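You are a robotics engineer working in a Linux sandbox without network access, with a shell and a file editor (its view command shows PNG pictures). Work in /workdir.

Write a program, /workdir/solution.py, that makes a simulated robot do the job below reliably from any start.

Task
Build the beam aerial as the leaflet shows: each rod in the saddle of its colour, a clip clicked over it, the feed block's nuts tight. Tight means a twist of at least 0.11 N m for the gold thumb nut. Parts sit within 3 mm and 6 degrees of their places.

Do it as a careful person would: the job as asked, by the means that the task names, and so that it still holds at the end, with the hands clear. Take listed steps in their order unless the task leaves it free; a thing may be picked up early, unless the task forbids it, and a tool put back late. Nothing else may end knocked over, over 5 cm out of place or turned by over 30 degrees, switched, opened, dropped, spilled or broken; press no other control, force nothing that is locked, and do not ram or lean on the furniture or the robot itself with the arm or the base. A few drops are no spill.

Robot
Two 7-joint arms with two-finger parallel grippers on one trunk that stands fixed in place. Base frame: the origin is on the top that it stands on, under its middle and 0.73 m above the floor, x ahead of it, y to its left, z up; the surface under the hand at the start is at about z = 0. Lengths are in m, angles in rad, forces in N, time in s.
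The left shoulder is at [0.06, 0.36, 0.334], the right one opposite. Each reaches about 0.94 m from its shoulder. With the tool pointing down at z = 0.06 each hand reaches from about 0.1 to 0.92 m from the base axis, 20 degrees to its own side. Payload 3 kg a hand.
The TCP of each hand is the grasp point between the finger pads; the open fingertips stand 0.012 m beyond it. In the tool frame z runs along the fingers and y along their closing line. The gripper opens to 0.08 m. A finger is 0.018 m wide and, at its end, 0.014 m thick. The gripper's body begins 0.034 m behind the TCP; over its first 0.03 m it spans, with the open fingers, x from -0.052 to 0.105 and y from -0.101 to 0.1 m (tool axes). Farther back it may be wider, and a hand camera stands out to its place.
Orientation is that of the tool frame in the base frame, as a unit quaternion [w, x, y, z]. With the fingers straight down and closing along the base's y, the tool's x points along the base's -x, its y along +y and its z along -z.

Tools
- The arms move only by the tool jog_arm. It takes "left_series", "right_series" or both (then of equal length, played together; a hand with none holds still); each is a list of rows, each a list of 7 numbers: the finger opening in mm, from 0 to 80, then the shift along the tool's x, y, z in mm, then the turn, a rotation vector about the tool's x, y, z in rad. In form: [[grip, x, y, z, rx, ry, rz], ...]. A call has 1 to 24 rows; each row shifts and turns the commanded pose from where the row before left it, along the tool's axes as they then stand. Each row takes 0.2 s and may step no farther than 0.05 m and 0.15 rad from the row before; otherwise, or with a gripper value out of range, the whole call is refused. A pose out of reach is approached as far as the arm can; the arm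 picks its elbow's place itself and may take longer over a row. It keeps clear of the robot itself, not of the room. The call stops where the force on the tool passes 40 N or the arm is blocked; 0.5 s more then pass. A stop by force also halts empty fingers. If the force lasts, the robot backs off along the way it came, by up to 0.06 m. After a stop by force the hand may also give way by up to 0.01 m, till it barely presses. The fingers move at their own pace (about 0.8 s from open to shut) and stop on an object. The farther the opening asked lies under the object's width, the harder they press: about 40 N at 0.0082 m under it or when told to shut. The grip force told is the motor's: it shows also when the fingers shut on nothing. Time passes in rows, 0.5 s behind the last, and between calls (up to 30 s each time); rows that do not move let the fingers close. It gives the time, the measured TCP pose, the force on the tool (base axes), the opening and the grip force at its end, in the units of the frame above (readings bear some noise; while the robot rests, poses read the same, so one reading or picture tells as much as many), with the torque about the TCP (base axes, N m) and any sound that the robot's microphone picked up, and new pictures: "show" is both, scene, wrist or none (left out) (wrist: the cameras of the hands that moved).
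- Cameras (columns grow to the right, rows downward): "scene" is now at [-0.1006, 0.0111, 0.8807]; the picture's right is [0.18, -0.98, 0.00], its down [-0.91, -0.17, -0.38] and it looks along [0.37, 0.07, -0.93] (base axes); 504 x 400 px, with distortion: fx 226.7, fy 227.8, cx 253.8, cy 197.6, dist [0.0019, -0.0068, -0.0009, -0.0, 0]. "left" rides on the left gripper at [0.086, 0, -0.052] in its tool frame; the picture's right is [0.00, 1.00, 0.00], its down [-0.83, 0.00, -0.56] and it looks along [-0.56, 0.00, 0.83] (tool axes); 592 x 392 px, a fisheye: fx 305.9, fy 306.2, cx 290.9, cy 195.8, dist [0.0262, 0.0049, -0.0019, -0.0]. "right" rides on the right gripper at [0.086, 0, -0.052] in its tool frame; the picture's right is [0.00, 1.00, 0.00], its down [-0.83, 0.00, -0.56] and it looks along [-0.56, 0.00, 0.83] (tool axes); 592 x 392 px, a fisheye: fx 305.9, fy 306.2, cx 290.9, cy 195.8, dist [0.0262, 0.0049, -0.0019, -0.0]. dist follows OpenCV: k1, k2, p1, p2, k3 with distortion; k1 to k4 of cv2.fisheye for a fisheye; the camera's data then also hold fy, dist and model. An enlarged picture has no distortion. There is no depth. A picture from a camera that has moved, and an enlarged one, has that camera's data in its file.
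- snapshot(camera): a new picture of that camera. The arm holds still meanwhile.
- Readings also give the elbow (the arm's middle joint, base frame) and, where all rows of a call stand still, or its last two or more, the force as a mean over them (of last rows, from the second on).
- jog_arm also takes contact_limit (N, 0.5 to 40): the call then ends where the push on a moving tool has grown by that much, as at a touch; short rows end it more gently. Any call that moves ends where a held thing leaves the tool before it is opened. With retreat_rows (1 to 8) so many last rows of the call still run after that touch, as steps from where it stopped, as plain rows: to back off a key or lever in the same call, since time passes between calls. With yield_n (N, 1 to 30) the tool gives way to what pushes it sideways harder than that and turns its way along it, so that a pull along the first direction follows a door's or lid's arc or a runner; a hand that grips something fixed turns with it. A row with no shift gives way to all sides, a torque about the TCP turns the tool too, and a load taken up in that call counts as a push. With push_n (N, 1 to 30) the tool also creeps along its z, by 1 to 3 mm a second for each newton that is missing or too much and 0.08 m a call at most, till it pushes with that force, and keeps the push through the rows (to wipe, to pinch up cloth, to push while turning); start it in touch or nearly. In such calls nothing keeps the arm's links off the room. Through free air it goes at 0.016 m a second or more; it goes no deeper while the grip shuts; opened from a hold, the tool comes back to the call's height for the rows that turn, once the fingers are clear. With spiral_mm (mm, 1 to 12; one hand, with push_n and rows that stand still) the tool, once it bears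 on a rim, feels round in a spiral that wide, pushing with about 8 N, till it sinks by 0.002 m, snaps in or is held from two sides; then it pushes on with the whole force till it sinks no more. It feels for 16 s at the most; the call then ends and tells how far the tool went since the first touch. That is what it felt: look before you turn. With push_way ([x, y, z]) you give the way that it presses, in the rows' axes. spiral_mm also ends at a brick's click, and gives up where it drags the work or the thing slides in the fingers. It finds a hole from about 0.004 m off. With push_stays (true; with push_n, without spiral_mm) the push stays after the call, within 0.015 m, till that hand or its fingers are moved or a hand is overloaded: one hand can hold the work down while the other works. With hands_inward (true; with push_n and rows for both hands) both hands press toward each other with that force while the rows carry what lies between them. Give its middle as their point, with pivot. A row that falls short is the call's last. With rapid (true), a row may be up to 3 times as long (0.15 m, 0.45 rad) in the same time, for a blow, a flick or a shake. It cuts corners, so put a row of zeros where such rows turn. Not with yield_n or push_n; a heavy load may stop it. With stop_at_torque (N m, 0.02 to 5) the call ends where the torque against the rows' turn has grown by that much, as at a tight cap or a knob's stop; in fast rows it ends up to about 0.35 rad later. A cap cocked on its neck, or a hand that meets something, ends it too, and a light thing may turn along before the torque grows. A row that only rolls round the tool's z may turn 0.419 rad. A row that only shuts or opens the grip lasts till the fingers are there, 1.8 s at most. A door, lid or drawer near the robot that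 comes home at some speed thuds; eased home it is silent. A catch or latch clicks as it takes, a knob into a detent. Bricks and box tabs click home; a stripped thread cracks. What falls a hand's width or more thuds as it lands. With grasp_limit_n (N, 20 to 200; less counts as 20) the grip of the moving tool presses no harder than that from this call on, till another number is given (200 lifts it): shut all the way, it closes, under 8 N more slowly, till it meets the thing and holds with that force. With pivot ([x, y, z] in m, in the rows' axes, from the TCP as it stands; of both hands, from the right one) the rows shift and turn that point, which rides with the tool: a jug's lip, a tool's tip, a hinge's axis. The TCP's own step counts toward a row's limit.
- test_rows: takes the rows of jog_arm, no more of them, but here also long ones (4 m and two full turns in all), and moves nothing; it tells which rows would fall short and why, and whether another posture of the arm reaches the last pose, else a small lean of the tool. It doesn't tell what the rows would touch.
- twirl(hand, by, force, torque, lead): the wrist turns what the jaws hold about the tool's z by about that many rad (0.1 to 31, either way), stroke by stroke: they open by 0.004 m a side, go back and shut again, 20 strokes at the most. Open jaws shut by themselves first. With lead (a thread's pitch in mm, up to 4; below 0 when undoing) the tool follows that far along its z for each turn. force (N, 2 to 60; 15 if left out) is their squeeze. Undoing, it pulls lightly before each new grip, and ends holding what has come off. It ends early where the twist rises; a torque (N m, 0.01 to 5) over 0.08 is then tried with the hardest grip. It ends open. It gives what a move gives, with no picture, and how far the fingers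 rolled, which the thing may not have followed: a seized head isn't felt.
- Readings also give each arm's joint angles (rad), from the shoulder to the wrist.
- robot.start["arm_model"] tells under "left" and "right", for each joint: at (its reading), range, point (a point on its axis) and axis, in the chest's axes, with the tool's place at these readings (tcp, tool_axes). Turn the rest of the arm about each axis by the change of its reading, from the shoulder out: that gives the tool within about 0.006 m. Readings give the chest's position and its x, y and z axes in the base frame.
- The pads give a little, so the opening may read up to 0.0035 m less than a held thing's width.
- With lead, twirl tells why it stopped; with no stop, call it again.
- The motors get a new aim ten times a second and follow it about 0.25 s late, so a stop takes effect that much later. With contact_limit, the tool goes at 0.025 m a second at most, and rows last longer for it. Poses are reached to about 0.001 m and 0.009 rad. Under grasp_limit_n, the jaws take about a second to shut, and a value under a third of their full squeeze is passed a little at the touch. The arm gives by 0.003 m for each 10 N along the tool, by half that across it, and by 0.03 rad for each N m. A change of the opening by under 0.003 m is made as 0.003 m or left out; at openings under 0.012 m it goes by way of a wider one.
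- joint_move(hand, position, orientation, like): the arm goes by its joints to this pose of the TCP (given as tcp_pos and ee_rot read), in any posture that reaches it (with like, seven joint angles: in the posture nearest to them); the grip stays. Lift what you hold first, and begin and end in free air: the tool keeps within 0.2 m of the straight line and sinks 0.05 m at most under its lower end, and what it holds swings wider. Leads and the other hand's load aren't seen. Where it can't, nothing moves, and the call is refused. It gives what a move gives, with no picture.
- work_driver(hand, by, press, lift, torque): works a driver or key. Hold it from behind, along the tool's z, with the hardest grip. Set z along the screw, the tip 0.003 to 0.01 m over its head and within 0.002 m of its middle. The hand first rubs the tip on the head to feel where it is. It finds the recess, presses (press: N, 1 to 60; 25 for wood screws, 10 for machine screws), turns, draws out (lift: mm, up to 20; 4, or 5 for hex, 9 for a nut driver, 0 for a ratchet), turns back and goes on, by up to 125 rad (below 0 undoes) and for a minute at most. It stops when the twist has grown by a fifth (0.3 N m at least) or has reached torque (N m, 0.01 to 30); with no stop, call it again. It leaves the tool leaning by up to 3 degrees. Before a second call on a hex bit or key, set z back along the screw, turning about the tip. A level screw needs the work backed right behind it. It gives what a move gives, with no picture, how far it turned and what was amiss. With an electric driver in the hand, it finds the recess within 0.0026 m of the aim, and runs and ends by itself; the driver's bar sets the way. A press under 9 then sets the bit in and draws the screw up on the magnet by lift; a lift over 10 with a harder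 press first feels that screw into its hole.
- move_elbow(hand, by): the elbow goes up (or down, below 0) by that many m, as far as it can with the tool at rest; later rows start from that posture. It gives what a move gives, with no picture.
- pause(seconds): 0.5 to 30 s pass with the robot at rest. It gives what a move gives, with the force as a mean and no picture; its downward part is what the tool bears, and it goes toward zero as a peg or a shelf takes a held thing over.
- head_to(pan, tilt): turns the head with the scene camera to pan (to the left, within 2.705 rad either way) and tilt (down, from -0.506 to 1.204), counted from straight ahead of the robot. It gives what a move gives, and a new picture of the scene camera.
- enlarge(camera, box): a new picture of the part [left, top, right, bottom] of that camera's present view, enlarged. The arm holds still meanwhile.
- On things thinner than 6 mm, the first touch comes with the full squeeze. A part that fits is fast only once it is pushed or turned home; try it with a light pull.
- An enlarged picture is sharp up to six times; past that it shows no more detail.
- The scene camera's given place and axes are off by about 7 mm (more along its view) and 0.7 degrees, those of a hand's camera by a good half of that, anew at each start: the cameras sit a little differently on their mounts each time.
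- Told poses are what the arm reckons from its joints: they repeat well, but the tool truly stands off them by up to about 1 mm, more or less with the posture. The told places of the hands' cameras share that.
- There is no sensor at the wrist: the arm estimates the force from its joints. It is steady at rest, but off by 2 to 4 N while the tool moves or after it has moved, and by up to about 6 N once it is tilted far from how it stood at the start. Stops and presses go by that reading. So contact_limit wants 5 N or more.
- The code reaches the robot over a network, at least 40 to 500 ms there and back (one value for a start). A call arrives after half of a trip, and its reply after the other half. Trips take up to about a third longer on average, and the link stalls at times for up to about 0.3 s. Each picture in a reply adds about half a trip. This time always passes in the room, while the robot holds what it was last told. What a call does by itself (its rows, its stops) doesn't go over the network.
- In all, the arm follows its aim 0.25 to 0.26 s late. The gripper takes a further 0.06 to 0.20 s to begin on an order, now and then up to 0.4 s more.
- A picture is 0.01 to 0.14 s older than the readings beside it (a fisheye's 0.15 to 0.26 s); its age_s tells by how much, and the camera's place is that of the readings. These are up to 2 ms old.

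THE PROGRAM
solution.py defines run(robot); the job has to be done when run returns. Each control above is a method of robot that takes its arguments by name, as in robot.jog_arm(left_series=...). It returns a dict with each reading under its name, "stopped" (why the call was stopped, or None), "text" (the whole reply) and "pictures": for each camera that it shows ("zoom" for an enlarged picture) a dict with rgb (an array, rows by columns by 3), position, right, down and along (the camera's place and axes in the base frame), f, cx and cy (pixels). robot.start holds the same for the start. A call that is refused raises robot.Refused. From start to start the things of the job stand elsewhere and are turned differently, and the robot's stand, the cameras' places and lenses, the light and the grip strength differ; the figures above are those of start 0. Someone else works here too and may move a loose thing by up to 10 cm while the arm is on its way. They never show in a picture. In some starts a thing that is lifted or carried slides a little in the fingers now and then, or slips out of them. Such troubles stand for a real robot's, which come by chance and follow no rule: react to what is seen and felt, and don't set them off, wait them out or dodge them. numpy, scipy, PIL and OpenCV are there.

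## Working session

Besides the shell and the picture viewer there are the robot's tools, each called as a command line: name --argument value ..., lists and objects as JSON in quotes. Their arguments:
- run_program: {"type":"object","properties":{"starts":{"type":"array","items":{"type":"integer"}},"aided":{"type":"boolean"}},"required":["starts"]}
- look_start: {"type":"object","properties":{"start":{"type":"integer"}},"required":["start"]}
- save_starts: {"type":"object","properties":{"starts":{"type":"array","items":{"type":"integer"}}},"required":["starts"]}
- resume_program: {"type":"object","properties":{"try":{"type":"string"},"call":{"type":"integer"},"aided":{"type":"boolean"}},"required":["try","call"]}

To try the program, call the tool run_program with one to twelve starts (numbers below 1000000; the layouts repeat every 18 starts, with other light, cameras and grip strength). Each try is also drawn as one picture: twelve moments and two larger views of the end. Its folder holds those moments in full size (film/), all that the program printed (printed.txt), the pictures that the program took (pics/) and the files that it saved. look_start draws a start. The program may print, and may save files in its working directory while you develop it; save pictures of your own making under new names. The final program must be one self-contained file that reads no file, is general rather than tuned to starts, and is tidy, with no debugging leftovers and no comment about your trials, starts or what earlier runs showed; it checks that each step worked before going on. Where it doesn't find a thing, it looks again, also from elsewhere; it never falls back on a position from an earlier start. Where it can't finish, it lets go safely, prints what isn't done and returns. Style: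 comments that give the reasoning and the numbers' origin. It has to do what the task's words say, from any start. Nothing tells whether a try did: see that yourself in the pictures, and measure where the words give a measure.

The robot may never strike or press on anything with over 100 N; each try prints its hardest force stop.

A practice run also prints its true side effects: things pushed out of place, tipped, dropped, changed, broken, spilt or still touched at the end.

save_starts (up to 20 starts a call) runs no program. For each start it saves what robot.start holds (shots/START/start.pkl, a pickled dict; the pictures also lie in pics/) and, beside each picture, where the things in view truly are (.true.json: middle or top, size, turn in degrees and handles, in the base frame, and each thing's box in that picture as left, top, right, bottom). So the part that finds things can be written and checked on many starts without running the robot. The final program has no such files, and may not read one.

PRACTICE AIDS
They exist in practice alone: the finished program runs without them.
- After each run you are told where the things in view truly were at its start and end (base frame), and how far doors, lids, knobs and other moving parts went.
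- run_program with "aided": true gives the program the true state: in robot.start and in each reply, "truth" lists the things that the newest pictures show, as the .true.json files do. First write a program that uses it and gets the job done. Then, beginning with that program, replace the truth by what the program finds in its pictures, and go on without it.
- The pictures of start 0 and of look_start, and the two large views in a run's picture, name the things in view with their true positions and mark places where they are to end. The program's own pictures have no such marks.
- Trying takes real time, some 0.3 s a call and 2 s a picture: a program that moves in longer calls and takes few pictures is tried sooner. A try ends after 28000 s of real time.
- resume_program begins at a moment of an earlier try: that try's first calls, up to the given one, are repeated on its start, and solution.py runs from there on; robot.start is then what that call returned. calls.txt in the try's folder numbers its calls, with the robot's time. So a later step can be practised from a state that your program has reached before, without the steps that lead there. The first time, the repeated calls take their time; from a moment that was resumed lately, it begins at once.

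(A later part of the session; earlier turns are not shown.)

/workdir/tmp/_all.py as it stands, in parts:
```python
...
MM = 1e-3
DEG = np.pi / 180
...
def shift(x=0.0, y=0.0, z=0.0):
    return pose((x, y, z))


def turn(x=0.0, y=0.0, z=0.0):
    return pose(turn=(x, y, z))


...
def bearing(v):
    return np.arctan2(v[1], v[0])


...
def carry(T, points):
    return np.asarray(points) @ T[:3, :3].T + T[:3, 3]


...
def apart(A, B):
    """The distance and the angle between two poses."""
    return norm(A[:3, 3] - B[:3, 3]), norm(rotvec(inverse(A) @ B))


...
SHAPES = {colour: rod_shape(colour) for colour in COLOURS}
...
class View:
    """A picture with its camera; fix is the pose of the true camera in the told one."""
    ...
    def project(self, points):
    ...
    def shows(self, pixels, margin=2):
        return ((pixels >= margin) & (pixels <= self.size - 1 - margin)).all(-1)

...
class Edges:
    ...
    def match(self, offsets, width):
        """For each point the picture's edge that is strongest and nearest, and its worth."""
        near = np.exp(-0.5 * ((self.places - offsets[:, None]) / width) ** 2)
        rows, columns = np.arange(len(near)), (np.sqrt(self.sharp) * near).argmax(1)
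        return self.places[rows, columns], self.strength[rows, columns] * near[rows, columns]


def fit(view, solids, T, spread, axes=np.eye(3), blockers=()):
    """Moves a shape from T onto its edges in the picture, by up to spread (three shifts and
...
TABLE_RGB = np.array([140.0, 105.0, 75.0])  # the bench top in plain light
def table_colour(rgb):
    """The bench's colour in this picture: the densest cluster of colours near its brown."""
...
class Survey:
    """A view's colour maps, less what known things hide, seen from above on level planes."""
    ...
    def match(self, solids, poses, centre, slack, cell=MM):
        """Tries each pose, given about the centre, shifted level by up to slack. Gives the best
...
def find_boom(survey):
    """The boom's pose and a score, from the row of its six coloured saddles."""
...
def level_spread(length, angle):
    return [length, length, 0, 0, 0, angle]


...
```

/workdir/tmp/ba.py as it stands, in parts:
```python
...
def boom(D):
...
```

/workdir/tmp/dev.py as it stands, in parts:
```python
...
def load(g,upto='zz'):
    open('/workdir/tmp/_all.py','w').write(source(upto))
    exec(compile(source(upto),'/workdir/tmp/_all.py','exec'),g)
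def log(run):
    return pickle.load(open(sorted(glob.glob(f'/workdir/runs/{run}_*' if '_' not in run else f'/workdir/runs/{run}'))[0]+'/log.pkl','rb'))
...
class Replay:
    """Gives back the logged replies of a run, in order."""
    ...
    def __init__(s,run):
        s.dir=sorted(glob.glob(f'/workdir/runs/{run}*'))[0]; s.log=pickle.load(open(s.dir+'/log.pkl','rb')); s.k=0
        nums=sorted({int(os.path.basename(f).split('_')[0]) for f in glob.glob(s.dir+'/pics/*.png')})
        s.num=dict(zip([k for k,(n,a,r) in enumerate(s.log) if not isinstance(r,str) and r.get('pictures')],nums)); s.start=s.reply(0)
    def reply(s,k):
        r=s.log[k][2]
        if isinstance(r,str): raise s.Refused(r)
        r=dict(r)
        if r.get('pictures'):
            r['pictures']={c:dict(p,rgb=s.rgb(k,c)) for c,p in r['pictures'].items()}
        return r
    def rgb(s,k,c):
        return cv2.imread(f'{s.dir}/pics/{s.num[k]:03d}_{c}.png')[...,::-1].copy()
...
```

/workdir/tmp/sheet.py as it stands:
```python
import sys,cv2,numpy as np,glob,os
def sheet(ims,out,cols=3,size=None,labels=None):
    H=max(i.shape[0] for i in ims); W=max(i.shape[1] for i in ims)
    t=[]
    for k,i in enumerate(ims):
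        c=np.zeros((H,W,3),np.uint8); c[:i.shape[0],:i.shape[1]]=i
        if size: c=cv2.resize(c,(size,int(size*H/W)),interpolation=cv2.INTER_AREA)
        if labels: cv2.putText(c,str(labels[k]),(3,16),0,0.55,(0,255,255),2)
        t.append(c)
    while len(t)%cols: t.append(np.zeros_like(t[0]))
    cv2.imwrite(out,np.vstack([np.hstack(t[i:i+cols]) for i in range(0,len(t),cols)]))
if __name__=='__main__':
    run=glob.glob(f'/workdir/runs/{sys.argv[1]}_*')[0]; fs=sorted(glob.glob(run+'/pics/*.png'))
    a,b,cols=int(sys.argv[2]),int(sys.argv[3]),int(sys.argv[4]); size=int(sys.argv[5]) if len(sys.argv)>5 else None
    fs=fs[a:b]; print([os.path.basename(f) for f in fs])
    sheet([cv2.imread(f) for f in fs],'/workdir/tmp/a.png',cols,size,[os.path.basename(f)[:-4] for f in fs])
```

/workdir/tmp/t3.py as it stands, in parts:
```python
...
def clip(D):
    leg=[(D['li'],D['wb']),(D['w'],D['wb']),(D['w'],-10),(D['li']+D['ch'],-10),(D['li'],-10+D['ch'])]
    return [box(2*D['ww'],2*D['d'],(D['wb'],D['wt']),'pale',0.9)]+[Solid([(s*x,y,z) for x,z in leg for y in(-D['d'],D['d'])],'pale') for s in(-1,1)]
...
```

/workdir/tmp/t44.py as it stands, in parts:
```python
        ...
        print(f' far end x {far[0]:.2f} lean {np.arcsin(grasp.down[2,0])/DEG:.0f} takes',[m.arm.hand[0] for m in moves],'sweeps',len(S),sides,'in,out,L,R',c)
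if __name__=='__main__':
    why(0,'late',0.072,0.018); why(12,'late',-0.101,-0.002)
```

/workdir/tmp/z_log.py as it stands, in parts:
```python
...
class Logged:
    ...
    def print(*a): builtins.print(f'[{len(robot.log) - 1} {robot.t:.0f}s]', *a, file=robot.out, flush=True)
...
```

View /workdir/tmp/o.png

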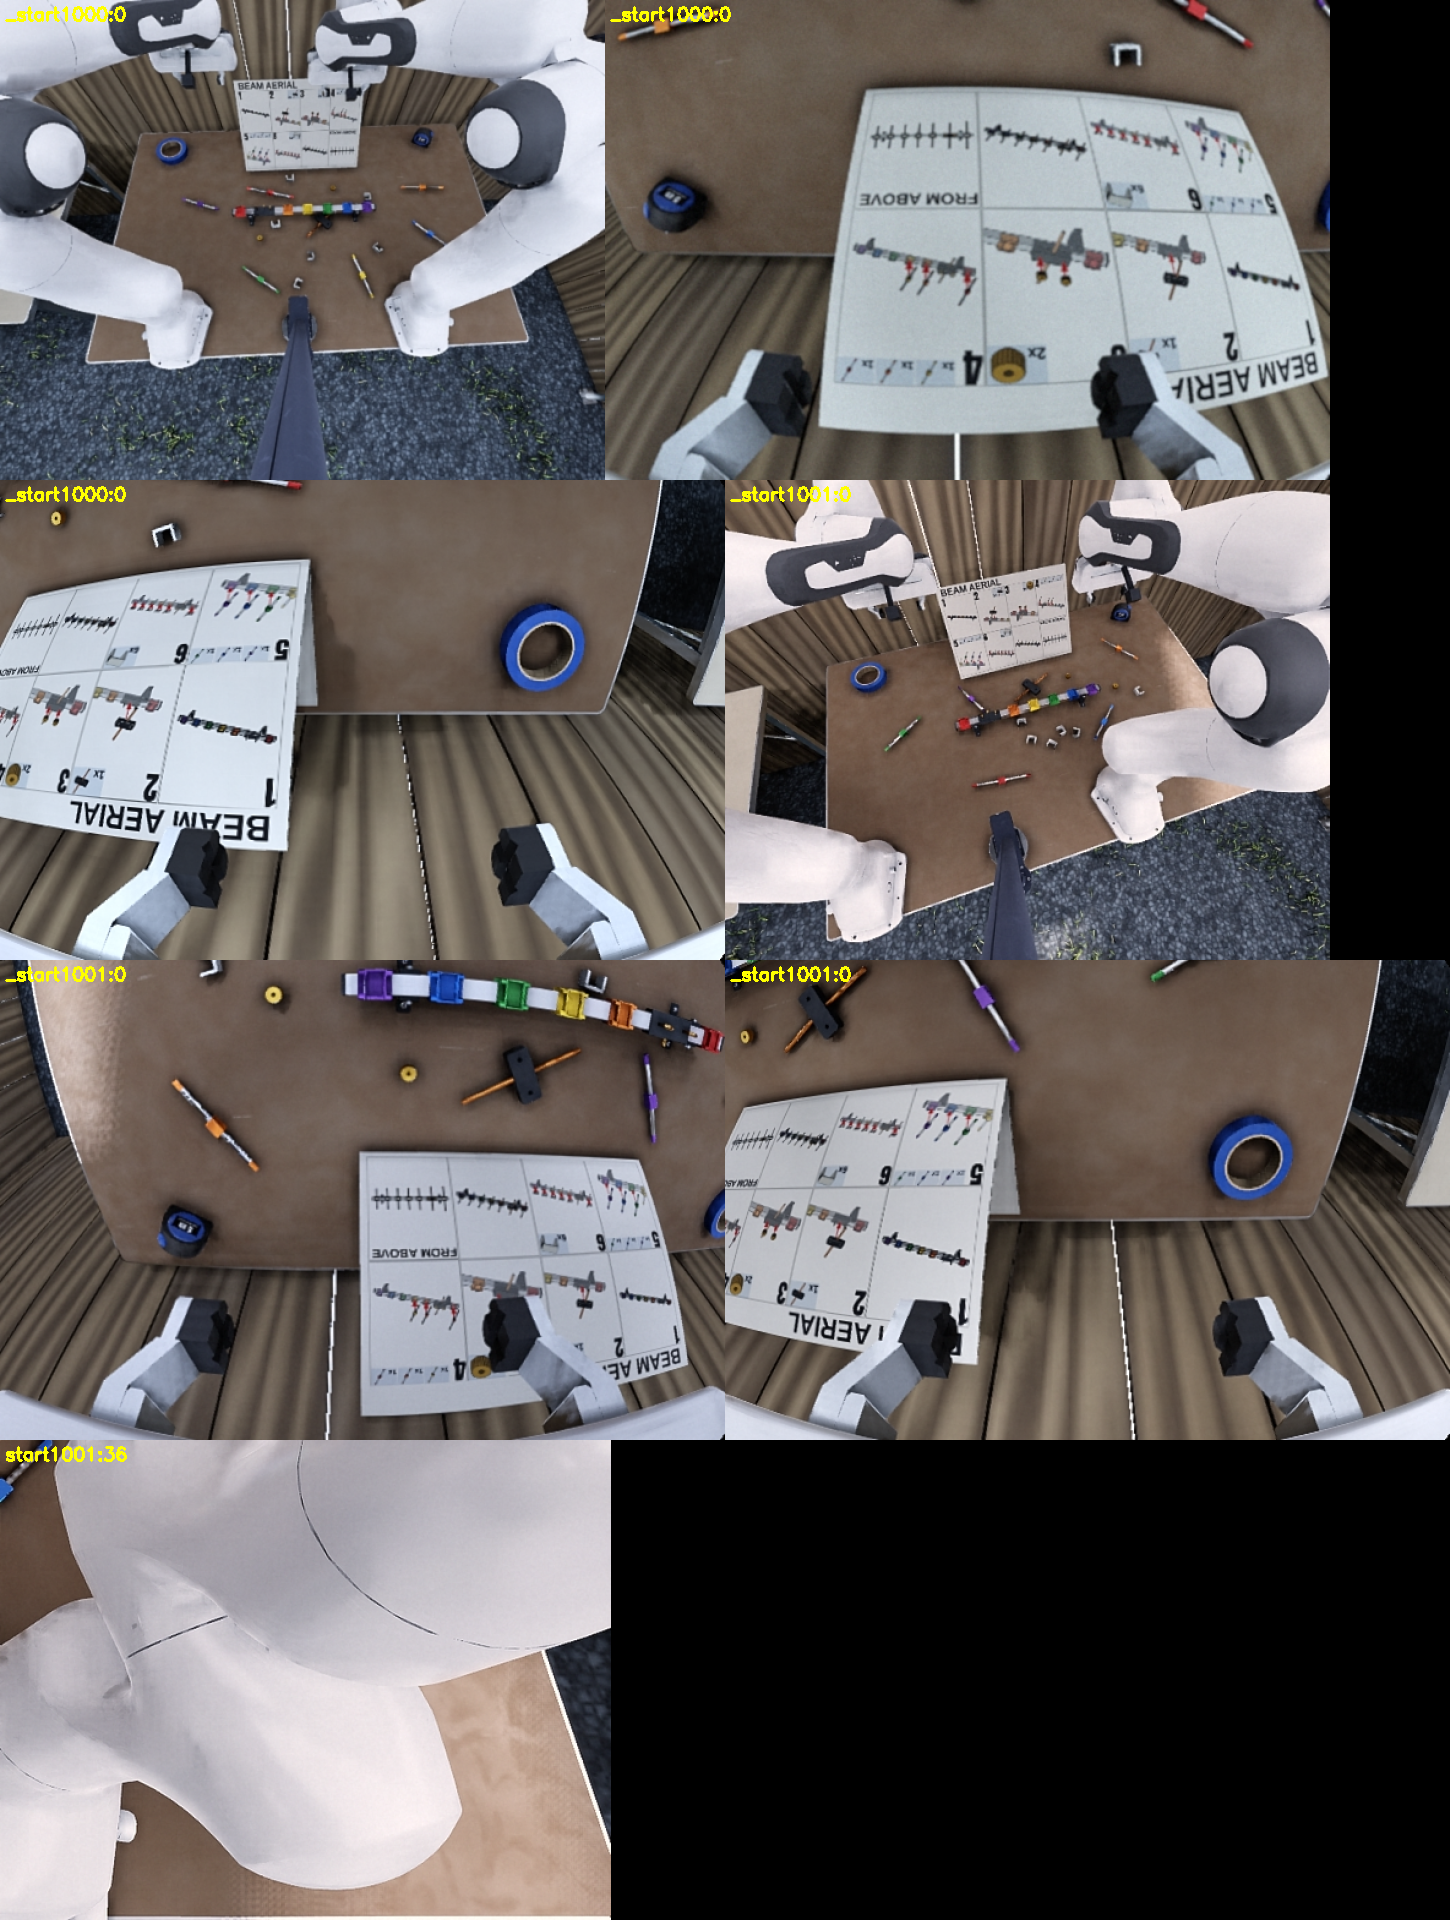

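```bash
cd /workdir/tmp; export OMP_NUM_THREADS=1; cat > t58.py <<'E'
from dev import *
load(globals())
def probe(pic):
    table=table_colour(pic['rgb']); s=Survey(View(pic),table); sc,boom=find_boom(s)
    if boom is None: return table,sc,0,s
    turns=[turn(z=bearing(boom[:3,0])+a*DEG) for a in range(-12,13,3)]; T=boom@shift(y=0.2)
    for slack in (0.24,0.03): score,T=s.match(SHAPES['leaflet'],turns,T[:3,3],slack,6*MM)
    return table,sc,score,s,T
if __name__=='__main__':
    ims=[]
    for run,ks in (('028_start1000',(0,5,7)),('028_start1001',(0,5,28,37)),('028_start1002',(0,5))):
        R=Replay(run)
        for k in ks:
            if 'scene' not in (R.log[k][2].get('pictures') or {}): k=next(j for j in range(k-3,k+5) if R.log[j][0]=='head_to')
            pic=R.reply(k)['pictures']['scene']; o=probe(pic); s=o[3]
            print(run,k,o[0].round(),round(o[1],2),round(o[2],2),o[4][:3,3])
            if k in(5,28): ims.append(np.hstack([pic['rgb'][...,::-1],(np.clip(pic['rgb']*(TABLE_RGB/o[0]),0,255)).astype(np.uint8)[...,::-1],(255*np.dstack([s.maps['pale'],s.maps['pale'],s.maps['table']])).astype(np.uint8)]))
    cv2.imwrite('o.png',np.vstack(ims))
E
python3 t58.py
```

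```text
028_start1000 0 [98. 83. 72.] 0.99 0.4 [ 0.5771 -0.0232  0.    ]
028_start1000 5 [99. 86. 75.] 0.96 0.27 [ 0.5813 -0.0418  0.    ]
028_start1000 7 [87. 76. 67.] 0.96 0.32 [ 0.5701 -0.0303  0.    ]
028_start1001 0 [107.  86.  72.] 0.98 0.44 [ 0.5901 -0.1902  0.    ]
028_start1001 4 [110.  89.  75.] 0.97 0.35 [ 0.5872 -0.1853  0.    ]
028_start1001 28 [113.  91.  77.] 0.97 0.32 [ 0.5872 -0.1853  0.    ]
028_start1001 37 [112.  91.  77.] 0.97 0.32 [ 0.5872 -0.1853  0.    ]
028_start1002 0 [90. 75. 58.] 1.0 0.8 [ 0.5383 -0.0027  0.    ]
028_start1002 5 [88. 75. 58.] 0.99 0.89 [ 0.5409 -0.0104  0.    ]
```

View /workdir/tmp/o.png

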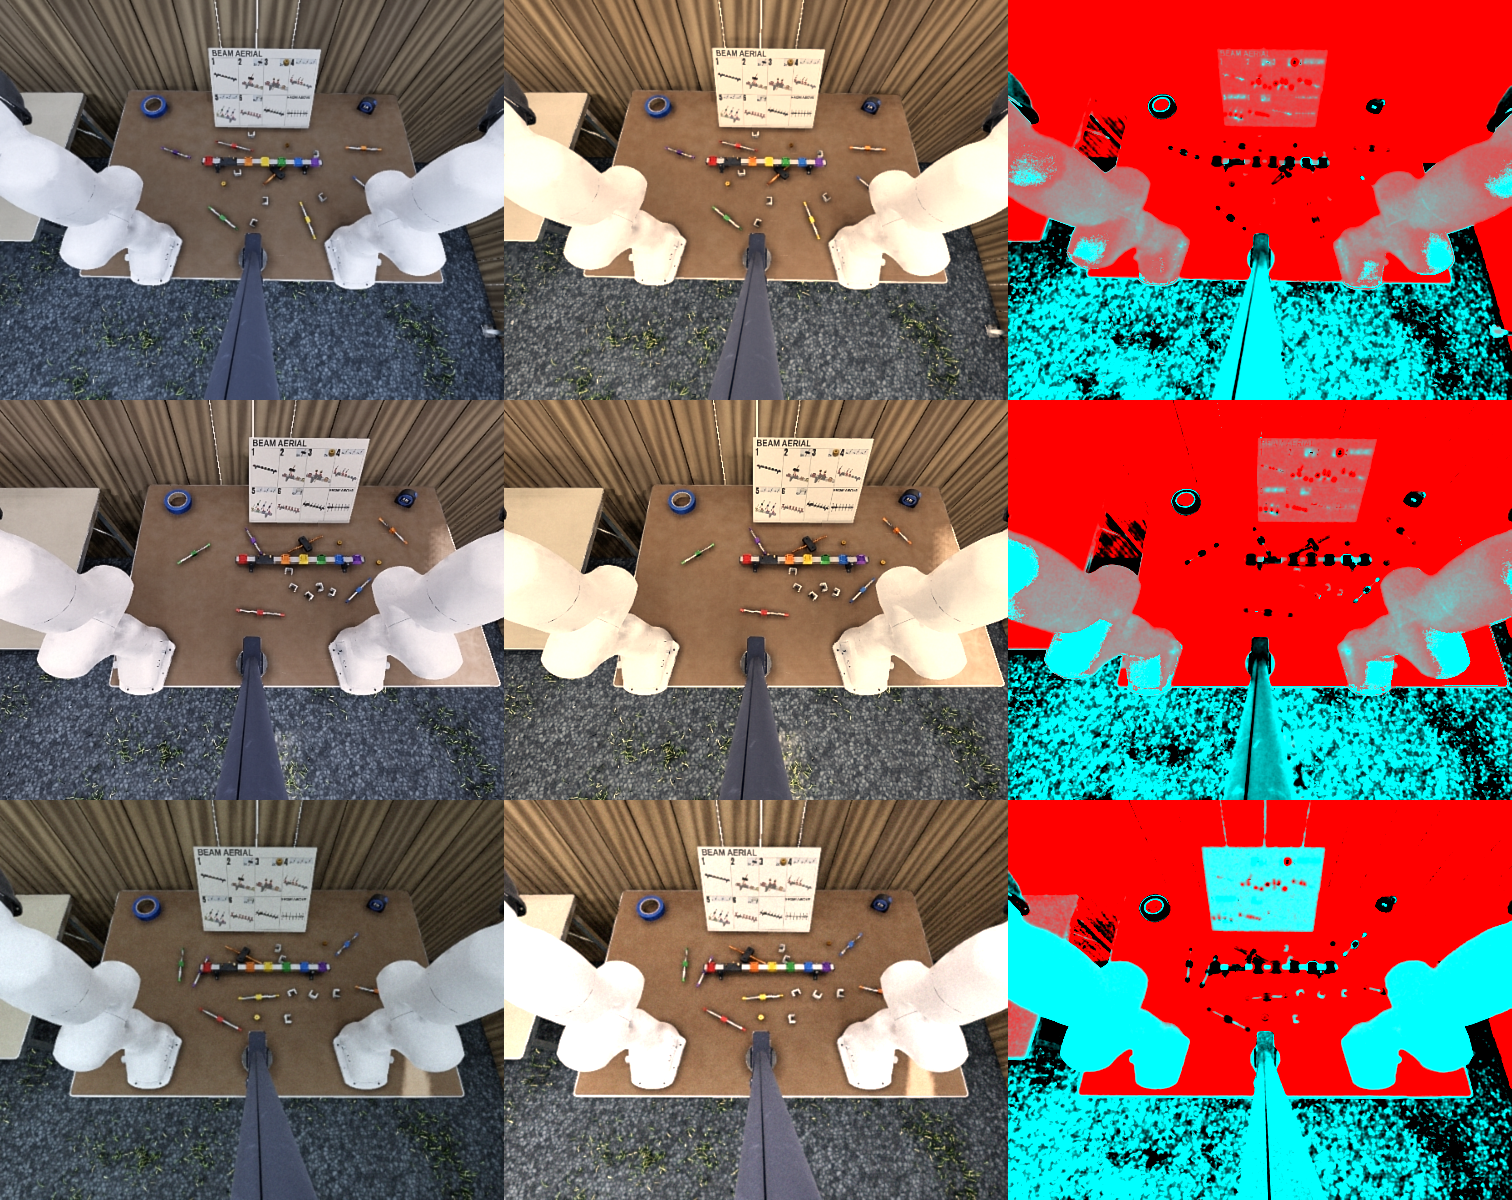

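```bash
cd /workdir/tmp; export OMP_NUM_THREADS=1; ls; ls ../shots | tr '\n' ' '; cat > t59.py <<'E'
from dev import *
load(globals())
LAY=pickle.load(open('/workdir/tmp/layouts.pkl','rb'))
rows=[]; done=set()
for d in sorted(glob.glob('/workdir/runs/0*_start*'))[::-1]:
    run=os.path.basename(d); n=int(run.split('start')[1])
    if n in done or not os.path.exists(d+'/log.pkl'): continue
    try: R=Replay(run); pics=R.start['pictures']; assert len(pics)==3
    except Exception: continue
    done.add(n); Lf=LAY[n%18]['leaflet']@shift(y=-0.095)
    P=carry(Lf,[(x,y,y*1.75) for x in np.linspace(-.18,.18,30) for y in np.linspace(.02,.13,12)])
    o=[]
    for c in ('scene','left','right'):
        v=View(pics[c]); t=table_colour(v.rgb); uv=v.project(P); uv=uv[v.shows(uv)].astype(int)
        if len(uv)<40: o.append('     -     '); continue
        w=np.percentile(v.rgb[uv[:,1],uv[:,0]],65,axis=0); s=w*TABLE_RGB/t
        o.append(f'{1-t[2]/t[0]:.2f} {1-s.min()/s.max():.2f}'); rows.append((c,1-t[2]/t[0],1-s.min()/s.max(),np.log(w[0]/w[2])))
    if n>=1000: print(n,' | '.join(o))
for c in ('scene','left','right'):
    a=np.array([r[1:] for r in rows if r[0]==c]); print(c,len(a),np.percentile(a,[0,10,50,90,100],axis=0).T)
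E
python3 t59.py
```

```text
_all.py
a.png
a.txt
b.png
ba.py
base.py
cal0.pkl
cal1.pkl
cmp.py
cprobe.py
csheet.py
d.sh
dbg.py
det.py
dev.py
draw.py
drops.py
e1.py
e2.py
e3.py
e4.py
e5.py
e60.py
ed.py
ex0.pkl
ex1.pkl
exam.py
f.sh
g.sh
inplace.pkl
layouts.pkl
layouts.py
m0.png
m1.png
m2.png
mk.sh
mk_layouts.py
mont.py
o.png
o.sh
o1.txt
o2.txt
o53.txt
p1.txt
p2.txt
pics.py
plan_test.py
proto.py
pt_a.txt
pt_b.txt
s1.py
sheet.py
showlog.py
solution_017.py
src_020
src_021
src_022
src_025
st
states.py
t1.py
t10.py
t11.py
t12.py
t13.py
t14.py
t15.py
t16.py
t17.py
t18.py
t2.py
t20.py
t21.py
t22.py
t23.py
t24.py
t25.py
t26.py
t27.py
t28.py
t3.py
t30.py
t31.py
t32.py
t33.py
t34.py
t35.py
t36.pkl
t36.py
t37.pkl
t37.py
t38.py
t4.py
t40.pkl
t40.py
t41.py
t42.py
t43.py
t44.py
t5.py
t50.py
t51.py
t52.py
t53.py
t54.py
t55.py
t56.py
t57.py
t58.py
t6.py
t7.py
t8.py
t9.py
top.txt
tri.py
truth.txt
v.png
vis.py
z_exp.py
z_log.py
z_rake.py
z_square.py
z_stress.py
0 1 10 11 111 12 128 13 14 145 15 16 162 17 179 196 2 25 3 31 4 42 5 6 60 7 77 8 9 94 1011 0.40 0.15 | 0.37 0.16 | 0.44 0.13
1010 0.31 0.18 | 0.38 0.18 | 0.36 0.19
1009 0.40 0.15 | 0.40 0.14 | 0.42 0.14
1008 0.41 0.12 | 0.43 0.10 | 0.40 0.13
1007 0.41 0.14 | 0.42 0.13 | 0.41 0.12
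1006 0.42 0.12 | 0.45 0.11 | 0.45 0.09
1005 0.44 0.12 | 0.46 0.11 | 0.43 0.11
1004 0.42 0.13 | 0.46 0.11 | 0.42 0.14
1003 0.41 0.15 | 0.44 0.14 | 0.35 0.18
1002 0.35 0.14 | 0.42 0.15 | 0.44 0.13
1001 0.33 0.23 | 0.27 0.23 | 0.24 0.23
1000 0.26 0.23 | 0.22 0.25 | 0.24 0.23
scene 58 [[ 0.2636  0.3303  0.4083  0.4751  0.5311]
 [ 0.0491  0.0864  0.1392  0.187   0.2314]
 [-0.0553 -0.0199  0.0497  0.1161  0.1835]]
left 57 [[ 0.2158  0.3564  0.4203  0.4828  0.5267]
 [ 0.0559  0.0827  0.1269  0.1733  0.2487]
 [-0.0951  0.0086  0.062   0.1354  0.2436]]
right 58 [[ 0.2343  0.3501  0.4136  0.475   0.5093]
 [ 0.0141  0.0846  0.1302  0.1762  0.2347]
 [-0.164  -0.0031  0.0525  0.1125  0.1395]]
```

save_starts --starts '[2000,2001,2002,2003,2004,2005,2006,2007,2008,2009,2010,2011,2012,2013,2014,2015,2016,2017,2018,2019]'

```text
shots/2000: start.pkl, pics/000_scene.true.json, pics/000_right.true.json, pics/000_left.true.json
shots/2001: start.pkl, pics/000_scene.true.json, pics/000_right.true.json, pics/000_left.true.json
shots/2002: start.pkl, pics/000_scene.true.json, pics/000_right.true.json, pics/000_left.true.json
shots/2003: start.pkl, pics/000_scene.true.json, pics/000_right.true.json, pics/000_left.true.json
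shots/2004: start.pkl, pics/000_scene.true.json, pics/000_right.true.json, pics/000_left.true.json
shots/2005: start.pkl, pics/000_scene.true.json, pics/000_right.true.json, pics/000_left.true.json
shots/2006: start.pkl, pics/000_scene.true.json, pics/000_right.true.json, pics/000_left.true.json
shots/2007: start.pkl, pics/000_scene.true.json, pics/000_right.true.json, pics/000_left.true.json
shots/2008: start.pkl, pics/000_scene.true.json, pics/000_right.true.json, pics/000_left.true.json
shots/2009: start.pkl, pics/000_scene.true.json, pics/000_right.true.json, pics/000_left.true.json
shots/2010: start.pkl, pics/000_scene.true.json, pics/000_right.true.json, pics/000_left.true.json
shots/2011: start.pkl, pics/000_scene.true.json, pics/000_right.true.json, pics/000_left.true.json
shots/2012: start.pkl, pics/000_scene.true.json, pics/000_right.true.json, pics/000_left.true.json
shots/2013: start.pkl, pics/000_scene.true.json, pics/000_right.true.json, pics/000_left.true.json
shots/2014: start.pkl, pics/000_scene.true.json, pics/000_right.true.json, pics/000_left.true.json
shots/2015: start.pkl, pics/000_scene.true.json, pics/000_right.true.json, pics/000_left.true.json
shots/2016: start.pkl, pics/000_scene.true.json, pics/000_right.true.json, pics/000_left.true.json
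shots/2017: start.pkl, pics/000_scene.true.json, pics/000_right.true.json, pics/000_left.true.json
shots/2018: start.pkl, pics/000_scene.true.json, pics/000_right.true.json, pics/000_left.true.json
shots/2019: start.pkl, pics/000_scene.true.json, pics/000_right.true.json, pics/000_left.true.json
```

```bash
cd /workdir; du -sh shots runs; df -h . | tail -1; ls shots/2000 shots/2000/pics
```

```text
145M	shots
3.2G	runs
/dev/vda        252G  5.0G   77G   7% /
shots/2000:
pics
start.pkl

shots/2000/pics:
000_left.json
000_left.png
000_left.true.json
000_right.json
000_right.png
000_right.true.json
000_scene.json
000_scene.png
000_scene.true.json
```

save_starts --starts '[2020,2021,2022,2023,2024,2025,2026,2027,2028,2029,2030,2031,2032,2033,2034,2035,2036,2037,2038,2039]'

```text
shots/2020: start.pkl, pics/000_scene.true.json, pics/000_right.true.json, pics/000_left.true.json
shots/2021: start.pkl, pics/000_scene.true.json, pics/000_right.true.json, pics/000_left.true.json
shots/2022: start.pkl, pics/000_scene.true.json, pics/000_right.true.json, pics/000_left.true.json
shots/2023: start.pkl, pics/000_scene.true.json, pics/000_right.true.json, pics/000_left.true.json
shots/2024: start.pkl, pics/000_scene.true.json, pics/000_right.true.json, pics/000_left.true.json
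shots/2025: start.pkl, pics/000_scene.true.json, pics/000_right.true.json, pics/000_left.true.json
shots/2026: start.pkl, pics/000_scene.true.json, pics/000_right.true.json, pics/000_left.true.json
shots/2027: start.pkl, pics/000_scene.true.json, pics/000_right.true.json, pics/000_left.true.json
shots/2028: start.pkl, pics/000_scene.true.json, pics/000_right.true.json, pics/000_left.true.json
shots/2029: start.pkl, pics/000_scene.true.json, pics/000_right.true.json, pics/000_left.true.json
shots/2030: start.pkl, pics/000_scene.true.json, pics/000_right.true.json, pics/000_left.true.json
shots/2031: start.pkl, pics/000_scene.true.json, pics/000_right.true.json, pics/000_left.true.json
shots/2032: start.pkl, pics/000_scene.true.json, pics/000_right.true.json, pics/000_left.true.json
shots/2033: start.pkl, pics/000_scene.true.json, pics/000_right.true.json, pics/000_left.true.json
shots/2034: start.pkl, pics/000_scene.true.json, pics/000_right.true.json, pics/000_left.true.json
shots/2035: start.pkl, pics/000_scene.true.json, pics/000_right.true.json, pics/000_left.true.json
shots/2036: start.pkl, pics/000_scene.true.json, pics/000_right.true.json, pics/000_left.true.json
shots/2037: start.pkl, pics/000_scene.true.json, pics/000_right.true.json, pics/000_left.true.json
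shots/2038: start.pkl, pics/000_scene.true.json, pics/000_right.true.json, pics/000_left.true.json
shots/2039: start.pkl, pics/000_scene.true.json, pics/000_right.true.json, pics/000_left.true.json
```

save_starts --starts '[2040,2041,2042,2043,2044,2045,2046,2047,2048,2049,2050,2051,2052,2053,2054,2055,2056,2057,2058,2059]'

```text
shots/2040: start.pkl, pics/000_scene.true.json, pics/000_right.true.json, pics/000_left.true.json
shots/2041: start.pkl, pics/000_scene.true.json, pics/000_right.true.json, pics/000_left.true.json
shots/2042: start.pkl, pics/000_scene.true.json, pics/000_right.true.json, pics/000_left.true.json
shots/2043: start.pkl, pics/000_scene.true.json, pics/000_right.true.json, pics/000_left.true.json
shots/2044: start.pkl, pics/000_scene.true.json, pics/000_right.true.json, pics/000_left.true.json
shots/2045: start.pkl, pics/000_scene.true.json, pics/000_right.true.json, pics/000_left.true.json
shots/2046: start.pkl, pics/000_scene.true.json, pics/000_right.true.json, pics/000_left.true.json
shots/2047: start.pkl, pics/000_scene.true.json, pics/000_right.true.json, pics/000_left.true.json
shots/2048: start.pkl, pics/000_scene.true.json, pics/000_right.true.json, pics/000_left.true.json
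shots/2049: start.pkl, pics/000_scene.true.json, pics/000_right.true.json, pics/000_left.true.json
shots/2050: start.pkl, pics/000_scene.true.json, pics/000_right.true.json, pics/000_left.true.json
shots/2051: start.pkl, pics/000_scene.true.json, pics/000_right.true.json, pics/000_left.true.json
shots/2052: start.pkl, pics/000_scene.true.json, pics/000_right.true.json, pics/000_left.true.json
shots/2053: start.pkl, pics/000_scene.true.json, pics/000_right.true.json, pics/000_left.true.json
shots/2054: start.pkl, pics/000_scene.true.json, pics/000_right.true.json, pics/000_left.true.json
shots/2055: start.pkl, pics/000_scene.true.json, pics/000_right.true.json, pics/000_left.true.json
shots/2056: start.pkl, pics/000_scene.true.json, pics/000_right.true.json, pics/000_left.true.json
shots/2057: start.pkl, pics/000_scene.true.json, pics/000_right.true.json, pics/000_left.true.json
shots/2058: start.pkl, pics/000_scene.true.json, pics/000_right.true.json, pics/000_left.true.json
shots/2059: start.pkl, pics/000_scene.true.json, pics/000_right.true.json, pics/000_left.true.json
```

save_starts --starts '[2060,2061,2062,2063,2064,2065,2066,2067,2068,2069,2070,2071,2072,2073,2074,2075,2076,2077,2078,2079]'

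```text
shots/2060: start.pkl, pics/000_scene.true.json, pics/000_right.true.json, pics/000_left.true.json
shots/2061: start.pkl, pics/000_scene.true.json, pics/000_right.true.json, pics/000_left.true.json
shots/2062: start.pkl, pics/000_scene.true.json, pics/000_right.true.json, pics/000_left.true.json
shots/2063: start.pkl, pics/000_scene.true.json, pics/000_right.true.json, pics/000_left.true.json
shots/2064: start.pkl, pics/000_scene.true.json, pics/000_right.true.json, pics/000_left.true.json
shots/2065: start.pkl, pics/000_scene.true.json, pics/000_right.true.json, pics/000_left.true.json
shots/2066: start.pkl, pics/000_scene.true.json, pics/000_right.true.json, pics/000_left.true.json
shots/2067: start.pkl, pics/000_scene.true.json, pics/000_right.true.json, pics/000_left.true.json
shots/2068: start.pkl, pics/000_scene.true.json, pics/000_right.true.json, pics/000_left.true.json
shots/2069: start.pkl, pics/000_scene.true.json, pics/000_right.true.json, pics/000_left.true.json
shots/2070: start.pkl, pics/000_scene.true.json, pics/000_right.true.json, pics/000_left.true.json
shots/2071: start.pkl, pics/000_scene.true.json, pics/000_right.true.json, pics/000_left.true.json
shots/2072: start.pkl, pics/000_scene.true.json, pics/000_right.true.json, pics/000_left.true.json
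shots/2073: start.pkl, pics/000_scene.true.json, pics/000_right.true.json, pics/000_left.true.json
shots/2074: start.pkl, pics/000_scene.true.json, pics/000_right.true.json, pics/000_left.true.json
shots/2075: start.pkl, pics/000_scene.true.json, pics/000_right.true.json, pics/000_left.true.json
shots/2076: start.pkl, pics/000_scene.true.json, pics/000_right.true.json, pics/000_left.true.json
shots/2077: start.pkl, pics/000_scene.true.json, pics/000_right.true.json, pics/000_left.true.json
shots/2078: start.pkl, pics/000_scene.true.json, pics/000_right.true.json, pics/000_left.true.json
shots/2079: start.pkl, pics/000_scene.true.json, pics/000_right.true.json, pics/000_left.true.json
```

save_starts --starts '[2080,2081,2082,2083,2084,2085,2086,2087,2088,2089,2090,2091,2092,2093,2094,2095,2096,2097,2098,2099]'

```text
shots/2080: start.pkl, pics/000_scene.true.json, pics/000_right.true.json, pics/000_left.true.json
shots/2081: start.pkl, pics/000_scene.true.json, pics/000_right.true.json, pics/000_left.true.json
shots/2082: start.pkl, pics/000_scene.true.json, pics/000_right.true.json, pics/000_left.true.json
shots/2083: start.pkl, pics/000_scene.true.json, pics/000_right.true.json, pics/000_left.true.json
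shots/2084: start.pkl, pics/000_scene.true.json, pics/000_right.true.json, pics/000_left.true.json
shots/2085: start.pkl, pics/000_scene.true.json, pics/000_right.true.json, pics/000_left.true.json
shots/2086: start.pkl, pics/000_scene.true.json, pics/000_right.true.json, pics/000_left.true.json
shots/2087: start.pkl, pics/000_scene.true.json, pics/000_right.true.json, pics/000_left.true.json
shots/2088: start.pkl, pics/000_scene.true.json, pics/000_right.true.json, pics/000_left.true.json
shots/2089: start.pkl, pics/000_scene.true.json, pics/000_right.true.json, pics/000_left.true.json
shots/2090: start.pkl, pics/000_scene.true.json, pics/000_right.true.json, pics/000_left.true.json
shots/2091: start.pkl, pics/000_scene.true.json, pics/000_right.true.json, pics/000_left.true.json
shots/2092: start.pkl, pics/000_scene.true.json, pics/000_right.true.json, pics/000_left.true.json
shots/2093: start.pkl, pics/000_scene.true.json, pics/000_right.true.json, pics/000_left.true.json
shots/2094: start.pkl, pics/000_scene.true.json, pics/000_right.true.json, pics/000_left.true.json
shots/2095: start.pkl, pics/000_scene.true.json, pics/000_right.true.json, pics/000_left.true.json
shots/2096: start.pkl, pics/000_scene.true.json, pics/000_right.true.json, pics/000_left.true.json
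shots/2097: start.pkl, pics/000_scene.true.json, pics/000_right.true.json, pics/000_left.true.json
shots/2098: start.pkl, pics/000_scene.true.json, pics/000_right.true.json, pics/000_left.true.json
shots/2099: start.pkl, pics/000_scene.true.json, pics/000_right.true.json, pics/000_left.true.json
```

save_starts --starts '[2100,2101,2102,2103,2104,2105,2106,2107,2108,2109,2110,2111,2112,2113,2114,2115,2116,2117,2118,2119]'

```text
shots/2100: start.pkl, pics/000_scene.true.json, pics/000_right.true.json, pics/000_left.true.json
shots/2101: start.pkl, pics/000_scene.true.json, pics/000_right.true.json, pics/000_left.true.json
shots/2102: start.pkl, pics/000_scene.true.json, pics/000_right.true.json, pics/000_left.true.json
shots/2103: start.pkl, pics/000_scene.true.json, pics/000_right.true.json, pics/000_left.true.json
shots/2104: start.pkl, pics/000_scene.true.json, pics/000_right.true.json, pics/000_left.true.json
shots/2105: start.pkl, pics/000_scene.true.json, pics/000_right.true.json, pics/000_left.true.json
shots/2106: start.pkl, pics/000_scene.true.json, pics/000_right.true.json, pics/000_left.true.json
shots/2107: start.pkl, pics/000_scene.true.json, pics/000_right.true.json, pics/000_left.true.json
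shots/2108: start.pkl, pics/000_scene.true.json, pics/000_right.true.json, pics/000_left.true.json
shots/2109: start.pkl, pics/000_scene.true.json, pics/000_right.true.json, pics/000_left.true.json
shots/2110: start.pkl, pics/000_scene.true.json, pics/000_right.true.json, pics/000_left.true.json
shots/2111: start.pkl, pics/000_scene.true.json, pics/000_right.true.json, pics/000_left.true.json
shots/2112: start.pkl, pics/000_scene.true.json, pics/000_right.true.json, pics/000_left.true.json
shots/2113: start.pkl, pics/000_scene.true.json, pics/000_right.true.json, pics/000_left.true.json
shots/2114: start.pkl, pics/000_scene.true.json, pics/000_right.true.json, pics/000_left.true.json
shots/2115: start.pkl, pics/000_scene.true.json, pics/000_right.true.json, pics/000_left.true.json
shots/2116: start.pkl, pics/000_scene.true.json, pics/000_right.true.json, pics/000_left.true.json
shots/2117: start.pkl, pics/000_scene.true.json, pics/000_right.true.json, pics/000_left.true.json
shots/2118: start.pkl, pics/000_scene.true.json, pics/000_right.true.json, pics/000_left.true.json
shots/2119: start.pkl, pics/000_scene.true.json, pics/000_right.true.json, pics/000_left.true.json
```

save_starts --starts '[2120,2121,2122,2123,2124,2125,2126,2127,2128,2129,2130,2131,2132,2133,2134,2135,2136,2137,2138,2139]'

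```text
shots/2120: start.pkl, pics/000_scene.true.json, pics/000_right.true.json, pics/000_left.true.json
shots/2121: start.pkl, pics/000_scene.true.json, pics/000_right.true.json, pics/000_left.true.json
shots/2122: start.pkl, pics/000_scene.true.json, pics/000_right.true.json, pics/000_left.true.json
shots/2123: start.pkl, pics/000_scene.true.json, pics/000_right.true.json, pics/000_left.true.json
shots/2124: start.pkl, pics/000_scene.true.json, pics/000_right.true.json, pics/000_left.true.json
shots/2125: start.pkl, pics/000_scene.true.json, pics/000_right.true.json, pics/000_left.true.json
shots/2126: start.pkl, pics/000_scene.true.json, pics/000_right.true.json, pics/000_left.true.json
shots/2127: start.pkl, pics/000_scene.true.json, pics/000_right.true.json, pics/000_left.true.json
shots/2128: start.pkl, pics/000_scene.true.json, pics/000_right.true.json, pics/000_left.true.json
shots/2129: start.pkl, pics/000_scene.true.json, pics/000_right.true.json, pics/000_left.true.json
shots/2130: start.pkl, pics/000_scene.true.json, pics/000_right.true.json, pics/000_left.true.json
shots/2131: start.pkl, pics/000_scene.true.json, pics/000_right.true.json, pics/000_left.true.json
shots/2132: start.pkl, pics/000_scene.true.json, pics/000_right.true.json, pics/000_left.true.json
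shots/2133: start.pkl, pics/000_scene.true.json, pics/000_right.true.json, pics/000_left.true.json
shots/2134: start.pkl, pics/000_scene.true.json, pics/000_right.true.json, pics/000_left.true.json
shots/2135: start.pkl, pics/000_scene.true.json, pics/000_right.true.json, pics/000_left.true.json
shots/2136: start.pkl, pics/000_scene.true.json, pics/000_right.true.json, pics/000_left.true.json
shots/2137: start.pkl, pics/000_scene.true.json, pics/000_right.true.json, pics/000_left.true.json
shots/2138: start.pkl, pics/000_scene.true.json, pics/000_right.true.json, pics/000_left.true.json
shots/2139: start.pkl, pics/000_scene.true.json, pics/000_right.true.json, pics/000_left.true.json
```

save_starts --starts '[2140,2141,2142,2143,2144,2145,2146,2147,2148,2149,2150,2151,2152,2153,2154,2155,2156,2157,2158,2159]'

```text
shots/2140: start.pkl, pics/000_scene.true.json, pics/000_right.true.json, pics/000_left.true.json
shots/2141: start.pkl, pics/000_scene.true.json, pics/000_right.true.json, pics/000_left.true.json
shots/2142: start.pkl, pics/000_scene.true.json, pics/000_right.true.json, pics/000_left.true.json
shots/2143: start.pkl, pics/000_scene.true.json, pics/000_right.true.json, pics/000_left.true.json
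shots/2144: start.pkl, pics/000_scene.true.json, pics/000_right.true.json, pics/000_left.true.json
shots/2145: start.pkl, pics/000_scene.true.json, pics/000_right.true.json, pics/000_left.true.json
shots/2146: start.pkl, pics/000_scene.true.json, pics/000_right.true.json, pics/000_left.true.json
shots/2147: start.pkl, pics/000_scene.true.json, pics/000_right.true.json, pics/000_left.true.json
shots/2148: start.pkl, pics/000_scene.true.json, pics/000_right.true.json, pics/000_left.true.json
shots/2149: start.pkl, pics/000_scene.true.json, pics/000_right.true.json, pics/000_left.true.json
shots/2150: start.pkl, pics/000_scene.true.json, pics/000_right.true.json, pics/000_left.true.json
shots/2151: start.pkl, pics/000_scene.true.json, pics/000_right.true.json, pics/000_left.true.json
shots/2152: start.pkl, pics/000_scene.true.json, pics/000_right.true.json, pics/000_left.true.json
shots/2153: start.pkl, pics/000_scene.true.json, pics/000_right.true.json, pics/000_left.true.json
shots/2154: start.pkl, pics/000_scene.true.json, pics/000_right.true.json, pics/000_left.true.json
shots/2155: start.pkl, pics/000_scene.true.json, pics/000_right.true.json, pics/000_left.true.json
shots/2156: start.pkl, pics/000_scene.true.json, pics/000_right.true.json, pics/000_left.true.json
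shots/2157: start.pkl, pics/000_scene.true.json, pics/000_right.true.json, pics/000_left.true.json
shots/2158: start.pkl, pics/000_scene.true.json, pics/000_right.true.json, pics/000_left.true.json
shots/2159: start.pkl, pics/000_scene.true.json, pics/000_right.true.json, pics/000_left.true.json
```

save_starts --starts '[2160,2161,2162,2163,2164,2165,2166,2167,2168,2169,2170,2171,2172,2173,2174,2175,2176,2177,2178,2179]'

```text
shots/2160: start.pkl, pics/000_scene.true.json, pics/000_right.true.json, pics/000_left.true.json
shots/2161: start.pkl, pics/000_scene.true.json, pics/000_right.true.json, pics/000_left.true.json
shots/2162: start.pkl, pics/000_scene.true.json, pics/000_right.true.json, pics/000_left.true.json
shots/2163: start.pkl, pics/000_scene.true.json, pics/000_right.true.json, pics/000_left.true.json
shots/2164: start.pkl, pics/000_scene.true.json, pics/000_right.true.json, pics/000_left.true.json
shots/2165: start.pkl, pics/000_scene.true.json, pics/000_right.true.json, pics/000_left.true.json
shots/2166: start.pkl, pics/000_scene.true.json, pics/000_right.true.json, pics/000_left.true.json
shots/2167: start.pkl, pics/000_scene.true.json, pics/000_right.true.json, pics/000_left.true.json
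shots/2168: start.pkl, pics/000_scene.true.json, pics/000_right.true.json, pics/000_left.true.json
shots/2169: start.pkl, pics/000_scene.true.json, pics/000_right.true.json, pics/000_left.true.json
shots/2170: start.pkl, pics/000_scene.true.json, pics/000_right.true.json, pics/000_left.true.json
shots/2171: start.pkl, pics/000_scene.true.json, pics/000_right.true.json, pics/000_left.true.json
shots/2172: start.pkl, pics/000_scene.true.json, pics/000_right.true.json, pics/000_left.true.json
shots/2173: start.pkl, pics/000_scene.true.json, pics/000_right.true.json, pics/000_left.true.json
shots/2174: start.pkl, pics/000_scene.true.json, pics/000_right.true.json, pics/000_left.true.json
shots/2175: start.pkl, pics/000_scene.true.json, pics/000_right.true.json, pics/000_left.true.json
shots/2176: start.pkl, pics/000_scene.true.json, pics/000_right.true.json, pics/000_left.true.json
shots/2177: start.pkl, pics/000_scene.true.json, pics/000_right.true.json, pics/000_left.true.json
shots/2178: start.pkl, pics/000_scene.true.json, pics/000_right.true.json, pics/000_left.true.json
shots/2179: start.pkl, pics/000_scene.true.json, pics/000_right.true.json, pics/000_left.true.json
```

```bash
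cd /workdir/tmp; export OMP_NUM_THREADS=1 OPENBLAS_NUM_THREADS=1; rm -f t[0-9].py t[12][0-9].py e[0-9]*.py *.png o1.txt o2.txt p1.txt p2.txt pt_?.txt; cat > t60.py <<'E'
# light statistics and the fixture finder on the saved starts
from plan_test import *
import plan_test
out={}
for n in range(2000+int(sys.argv[1]),2180,2):
    S=pickle.load(open(f'/workdir/shots/{n}/start.pkl','rb')); pics=S['pictures']; L=LAY[n%18]; Lf=L['leaflet']@shift(y=-0.095)
    v=View(pics['scene']); t=table_colour(v.rgb)
    def px(P): uv=v.project(P); uv=uv[v.shows(uv)].astype(int); return v.rgb[uv[:,1],uv[:,0]].astype(float)
    w=np.percentile(px(carry(Lf,[(x,y,y*1.75) for x in np.linspace(-.18,.18,30) for y in np.linspace(.02,.13,12)])),65,axis=0)*TABLE_RGB/t
    b=px(carry(L['boom'],[(x,y,0) for x in np.linspace(-.3,.3,40) for y in np.linspace(-.15,.15,20)]))*TABLE_RGB/t
    sun=np.mean(b[:,0]>190); med=np.median(b,0)
    s=Survey(v,t); sc,boom=find_boom(s)
    turns=[turn(z=bearing(boom[:3,0])+a*DEG) for a in range(-12,13,3)]; T=boom@shift(y=0.2)
    for slack in (0.24,0.03): score,T=s.match(SHAPES['leaflet'],turns,T[:3,3],slack,6*MM)
    T,share=fit(v,SHAPES['leaflet'],T,level_spread(0.015,3*DEG))
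    out[n]=[1-t[2]/t[0],t[0],1-w.min()/w.max(),w.max()/140,sun,med[0]/140,1-med[2]/med[0],sc,apart(boom,L['boom'])[0]/MM,score,share,apart(T,Lf)[0]/MM]
pickle.dump(out,open(f't60_{sys.argv[1]}.pkl','wb'))
E
cat > t61.py <<'E'
from dev import *
o={**pickle.load(open('t60_0.pkl','rb')),**pickle.load(open('t60_1.pkl','rb'))}; ns=np.array(list(o)); a=np.array(list(o.values()))
for k,name in enumerate('benchsat benchR leafsat leafval sun medval medsat boomscore boomerr leafscore leafshare leaferr'.split()):
    i=np.argsort(a[:,k]); print(f'{name:10s}',np.percentile(a[:,k],[0,5,50,95,100]).round(2),'low',ns[i[:4]],'high',ns[i[::-1][:4]])
E
python3 t60.py 0 & python3 t60.py 1; wait; python3 t61.py
```

```text
benchsat   [0.21 0.3  0.41 0.5  0.53] low [2140 2003 2040 2009] high [2038 2056 2076 2036]
benchR     [ 71.93  82.62  97.81 116.83 141.18] low [2112 2052 2137 2119] high [2082 2136 2143 2169]
leafsat    [0.05 0.08 0.14 0.22 0.25] low [2056 2036 2162 2065] high [2140 2024 2003 2101]
leafval    [1.67 1.72 1.88 2.04 2.21] low [2088 2135 2082 2164] high [2112 2054 2172 2052]
sun        [0.04 0.05 0.06 0.15 0.2 ] low [2126 2072 2102 2165] high [2031 2063 2166 2003]
medval     [0.9  0.95 0.99 1.02 1.05] low [2137 2112 2083 2125] high [2103 2005 2095 2114]
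medsat     [0.46 0.47 0.48 0.49 0.5 ] low [2173 2088 2016 2052] high [2055 2022 2172 2175]
boomscore  [0.84 0.93 0.99 1.   1.  ] low [2023 2095 2145 2138] high [2112 2142 2125 2174]
boomerr    [ 1.13  3.23 11.7  23.31 29.3 ] low [2050 2156 2058 2141] high [2095 2010 2001 2062]
leafscore  [0.28 0.48 0.74 0.88 0.91] low [2140 2024 2101 2072] high [2129 2120 2138 2030]
leafshare  [0.49 0.66 0.84 0.96 0.98] low [2062 2087 2160 2161] high [2152 2027 2041 2059]
leaferr    [ 0.32  4.69 13.41 31.08 39.87] low [2058 2167 2176 2104] high [2062 2001 2143 2160]
```

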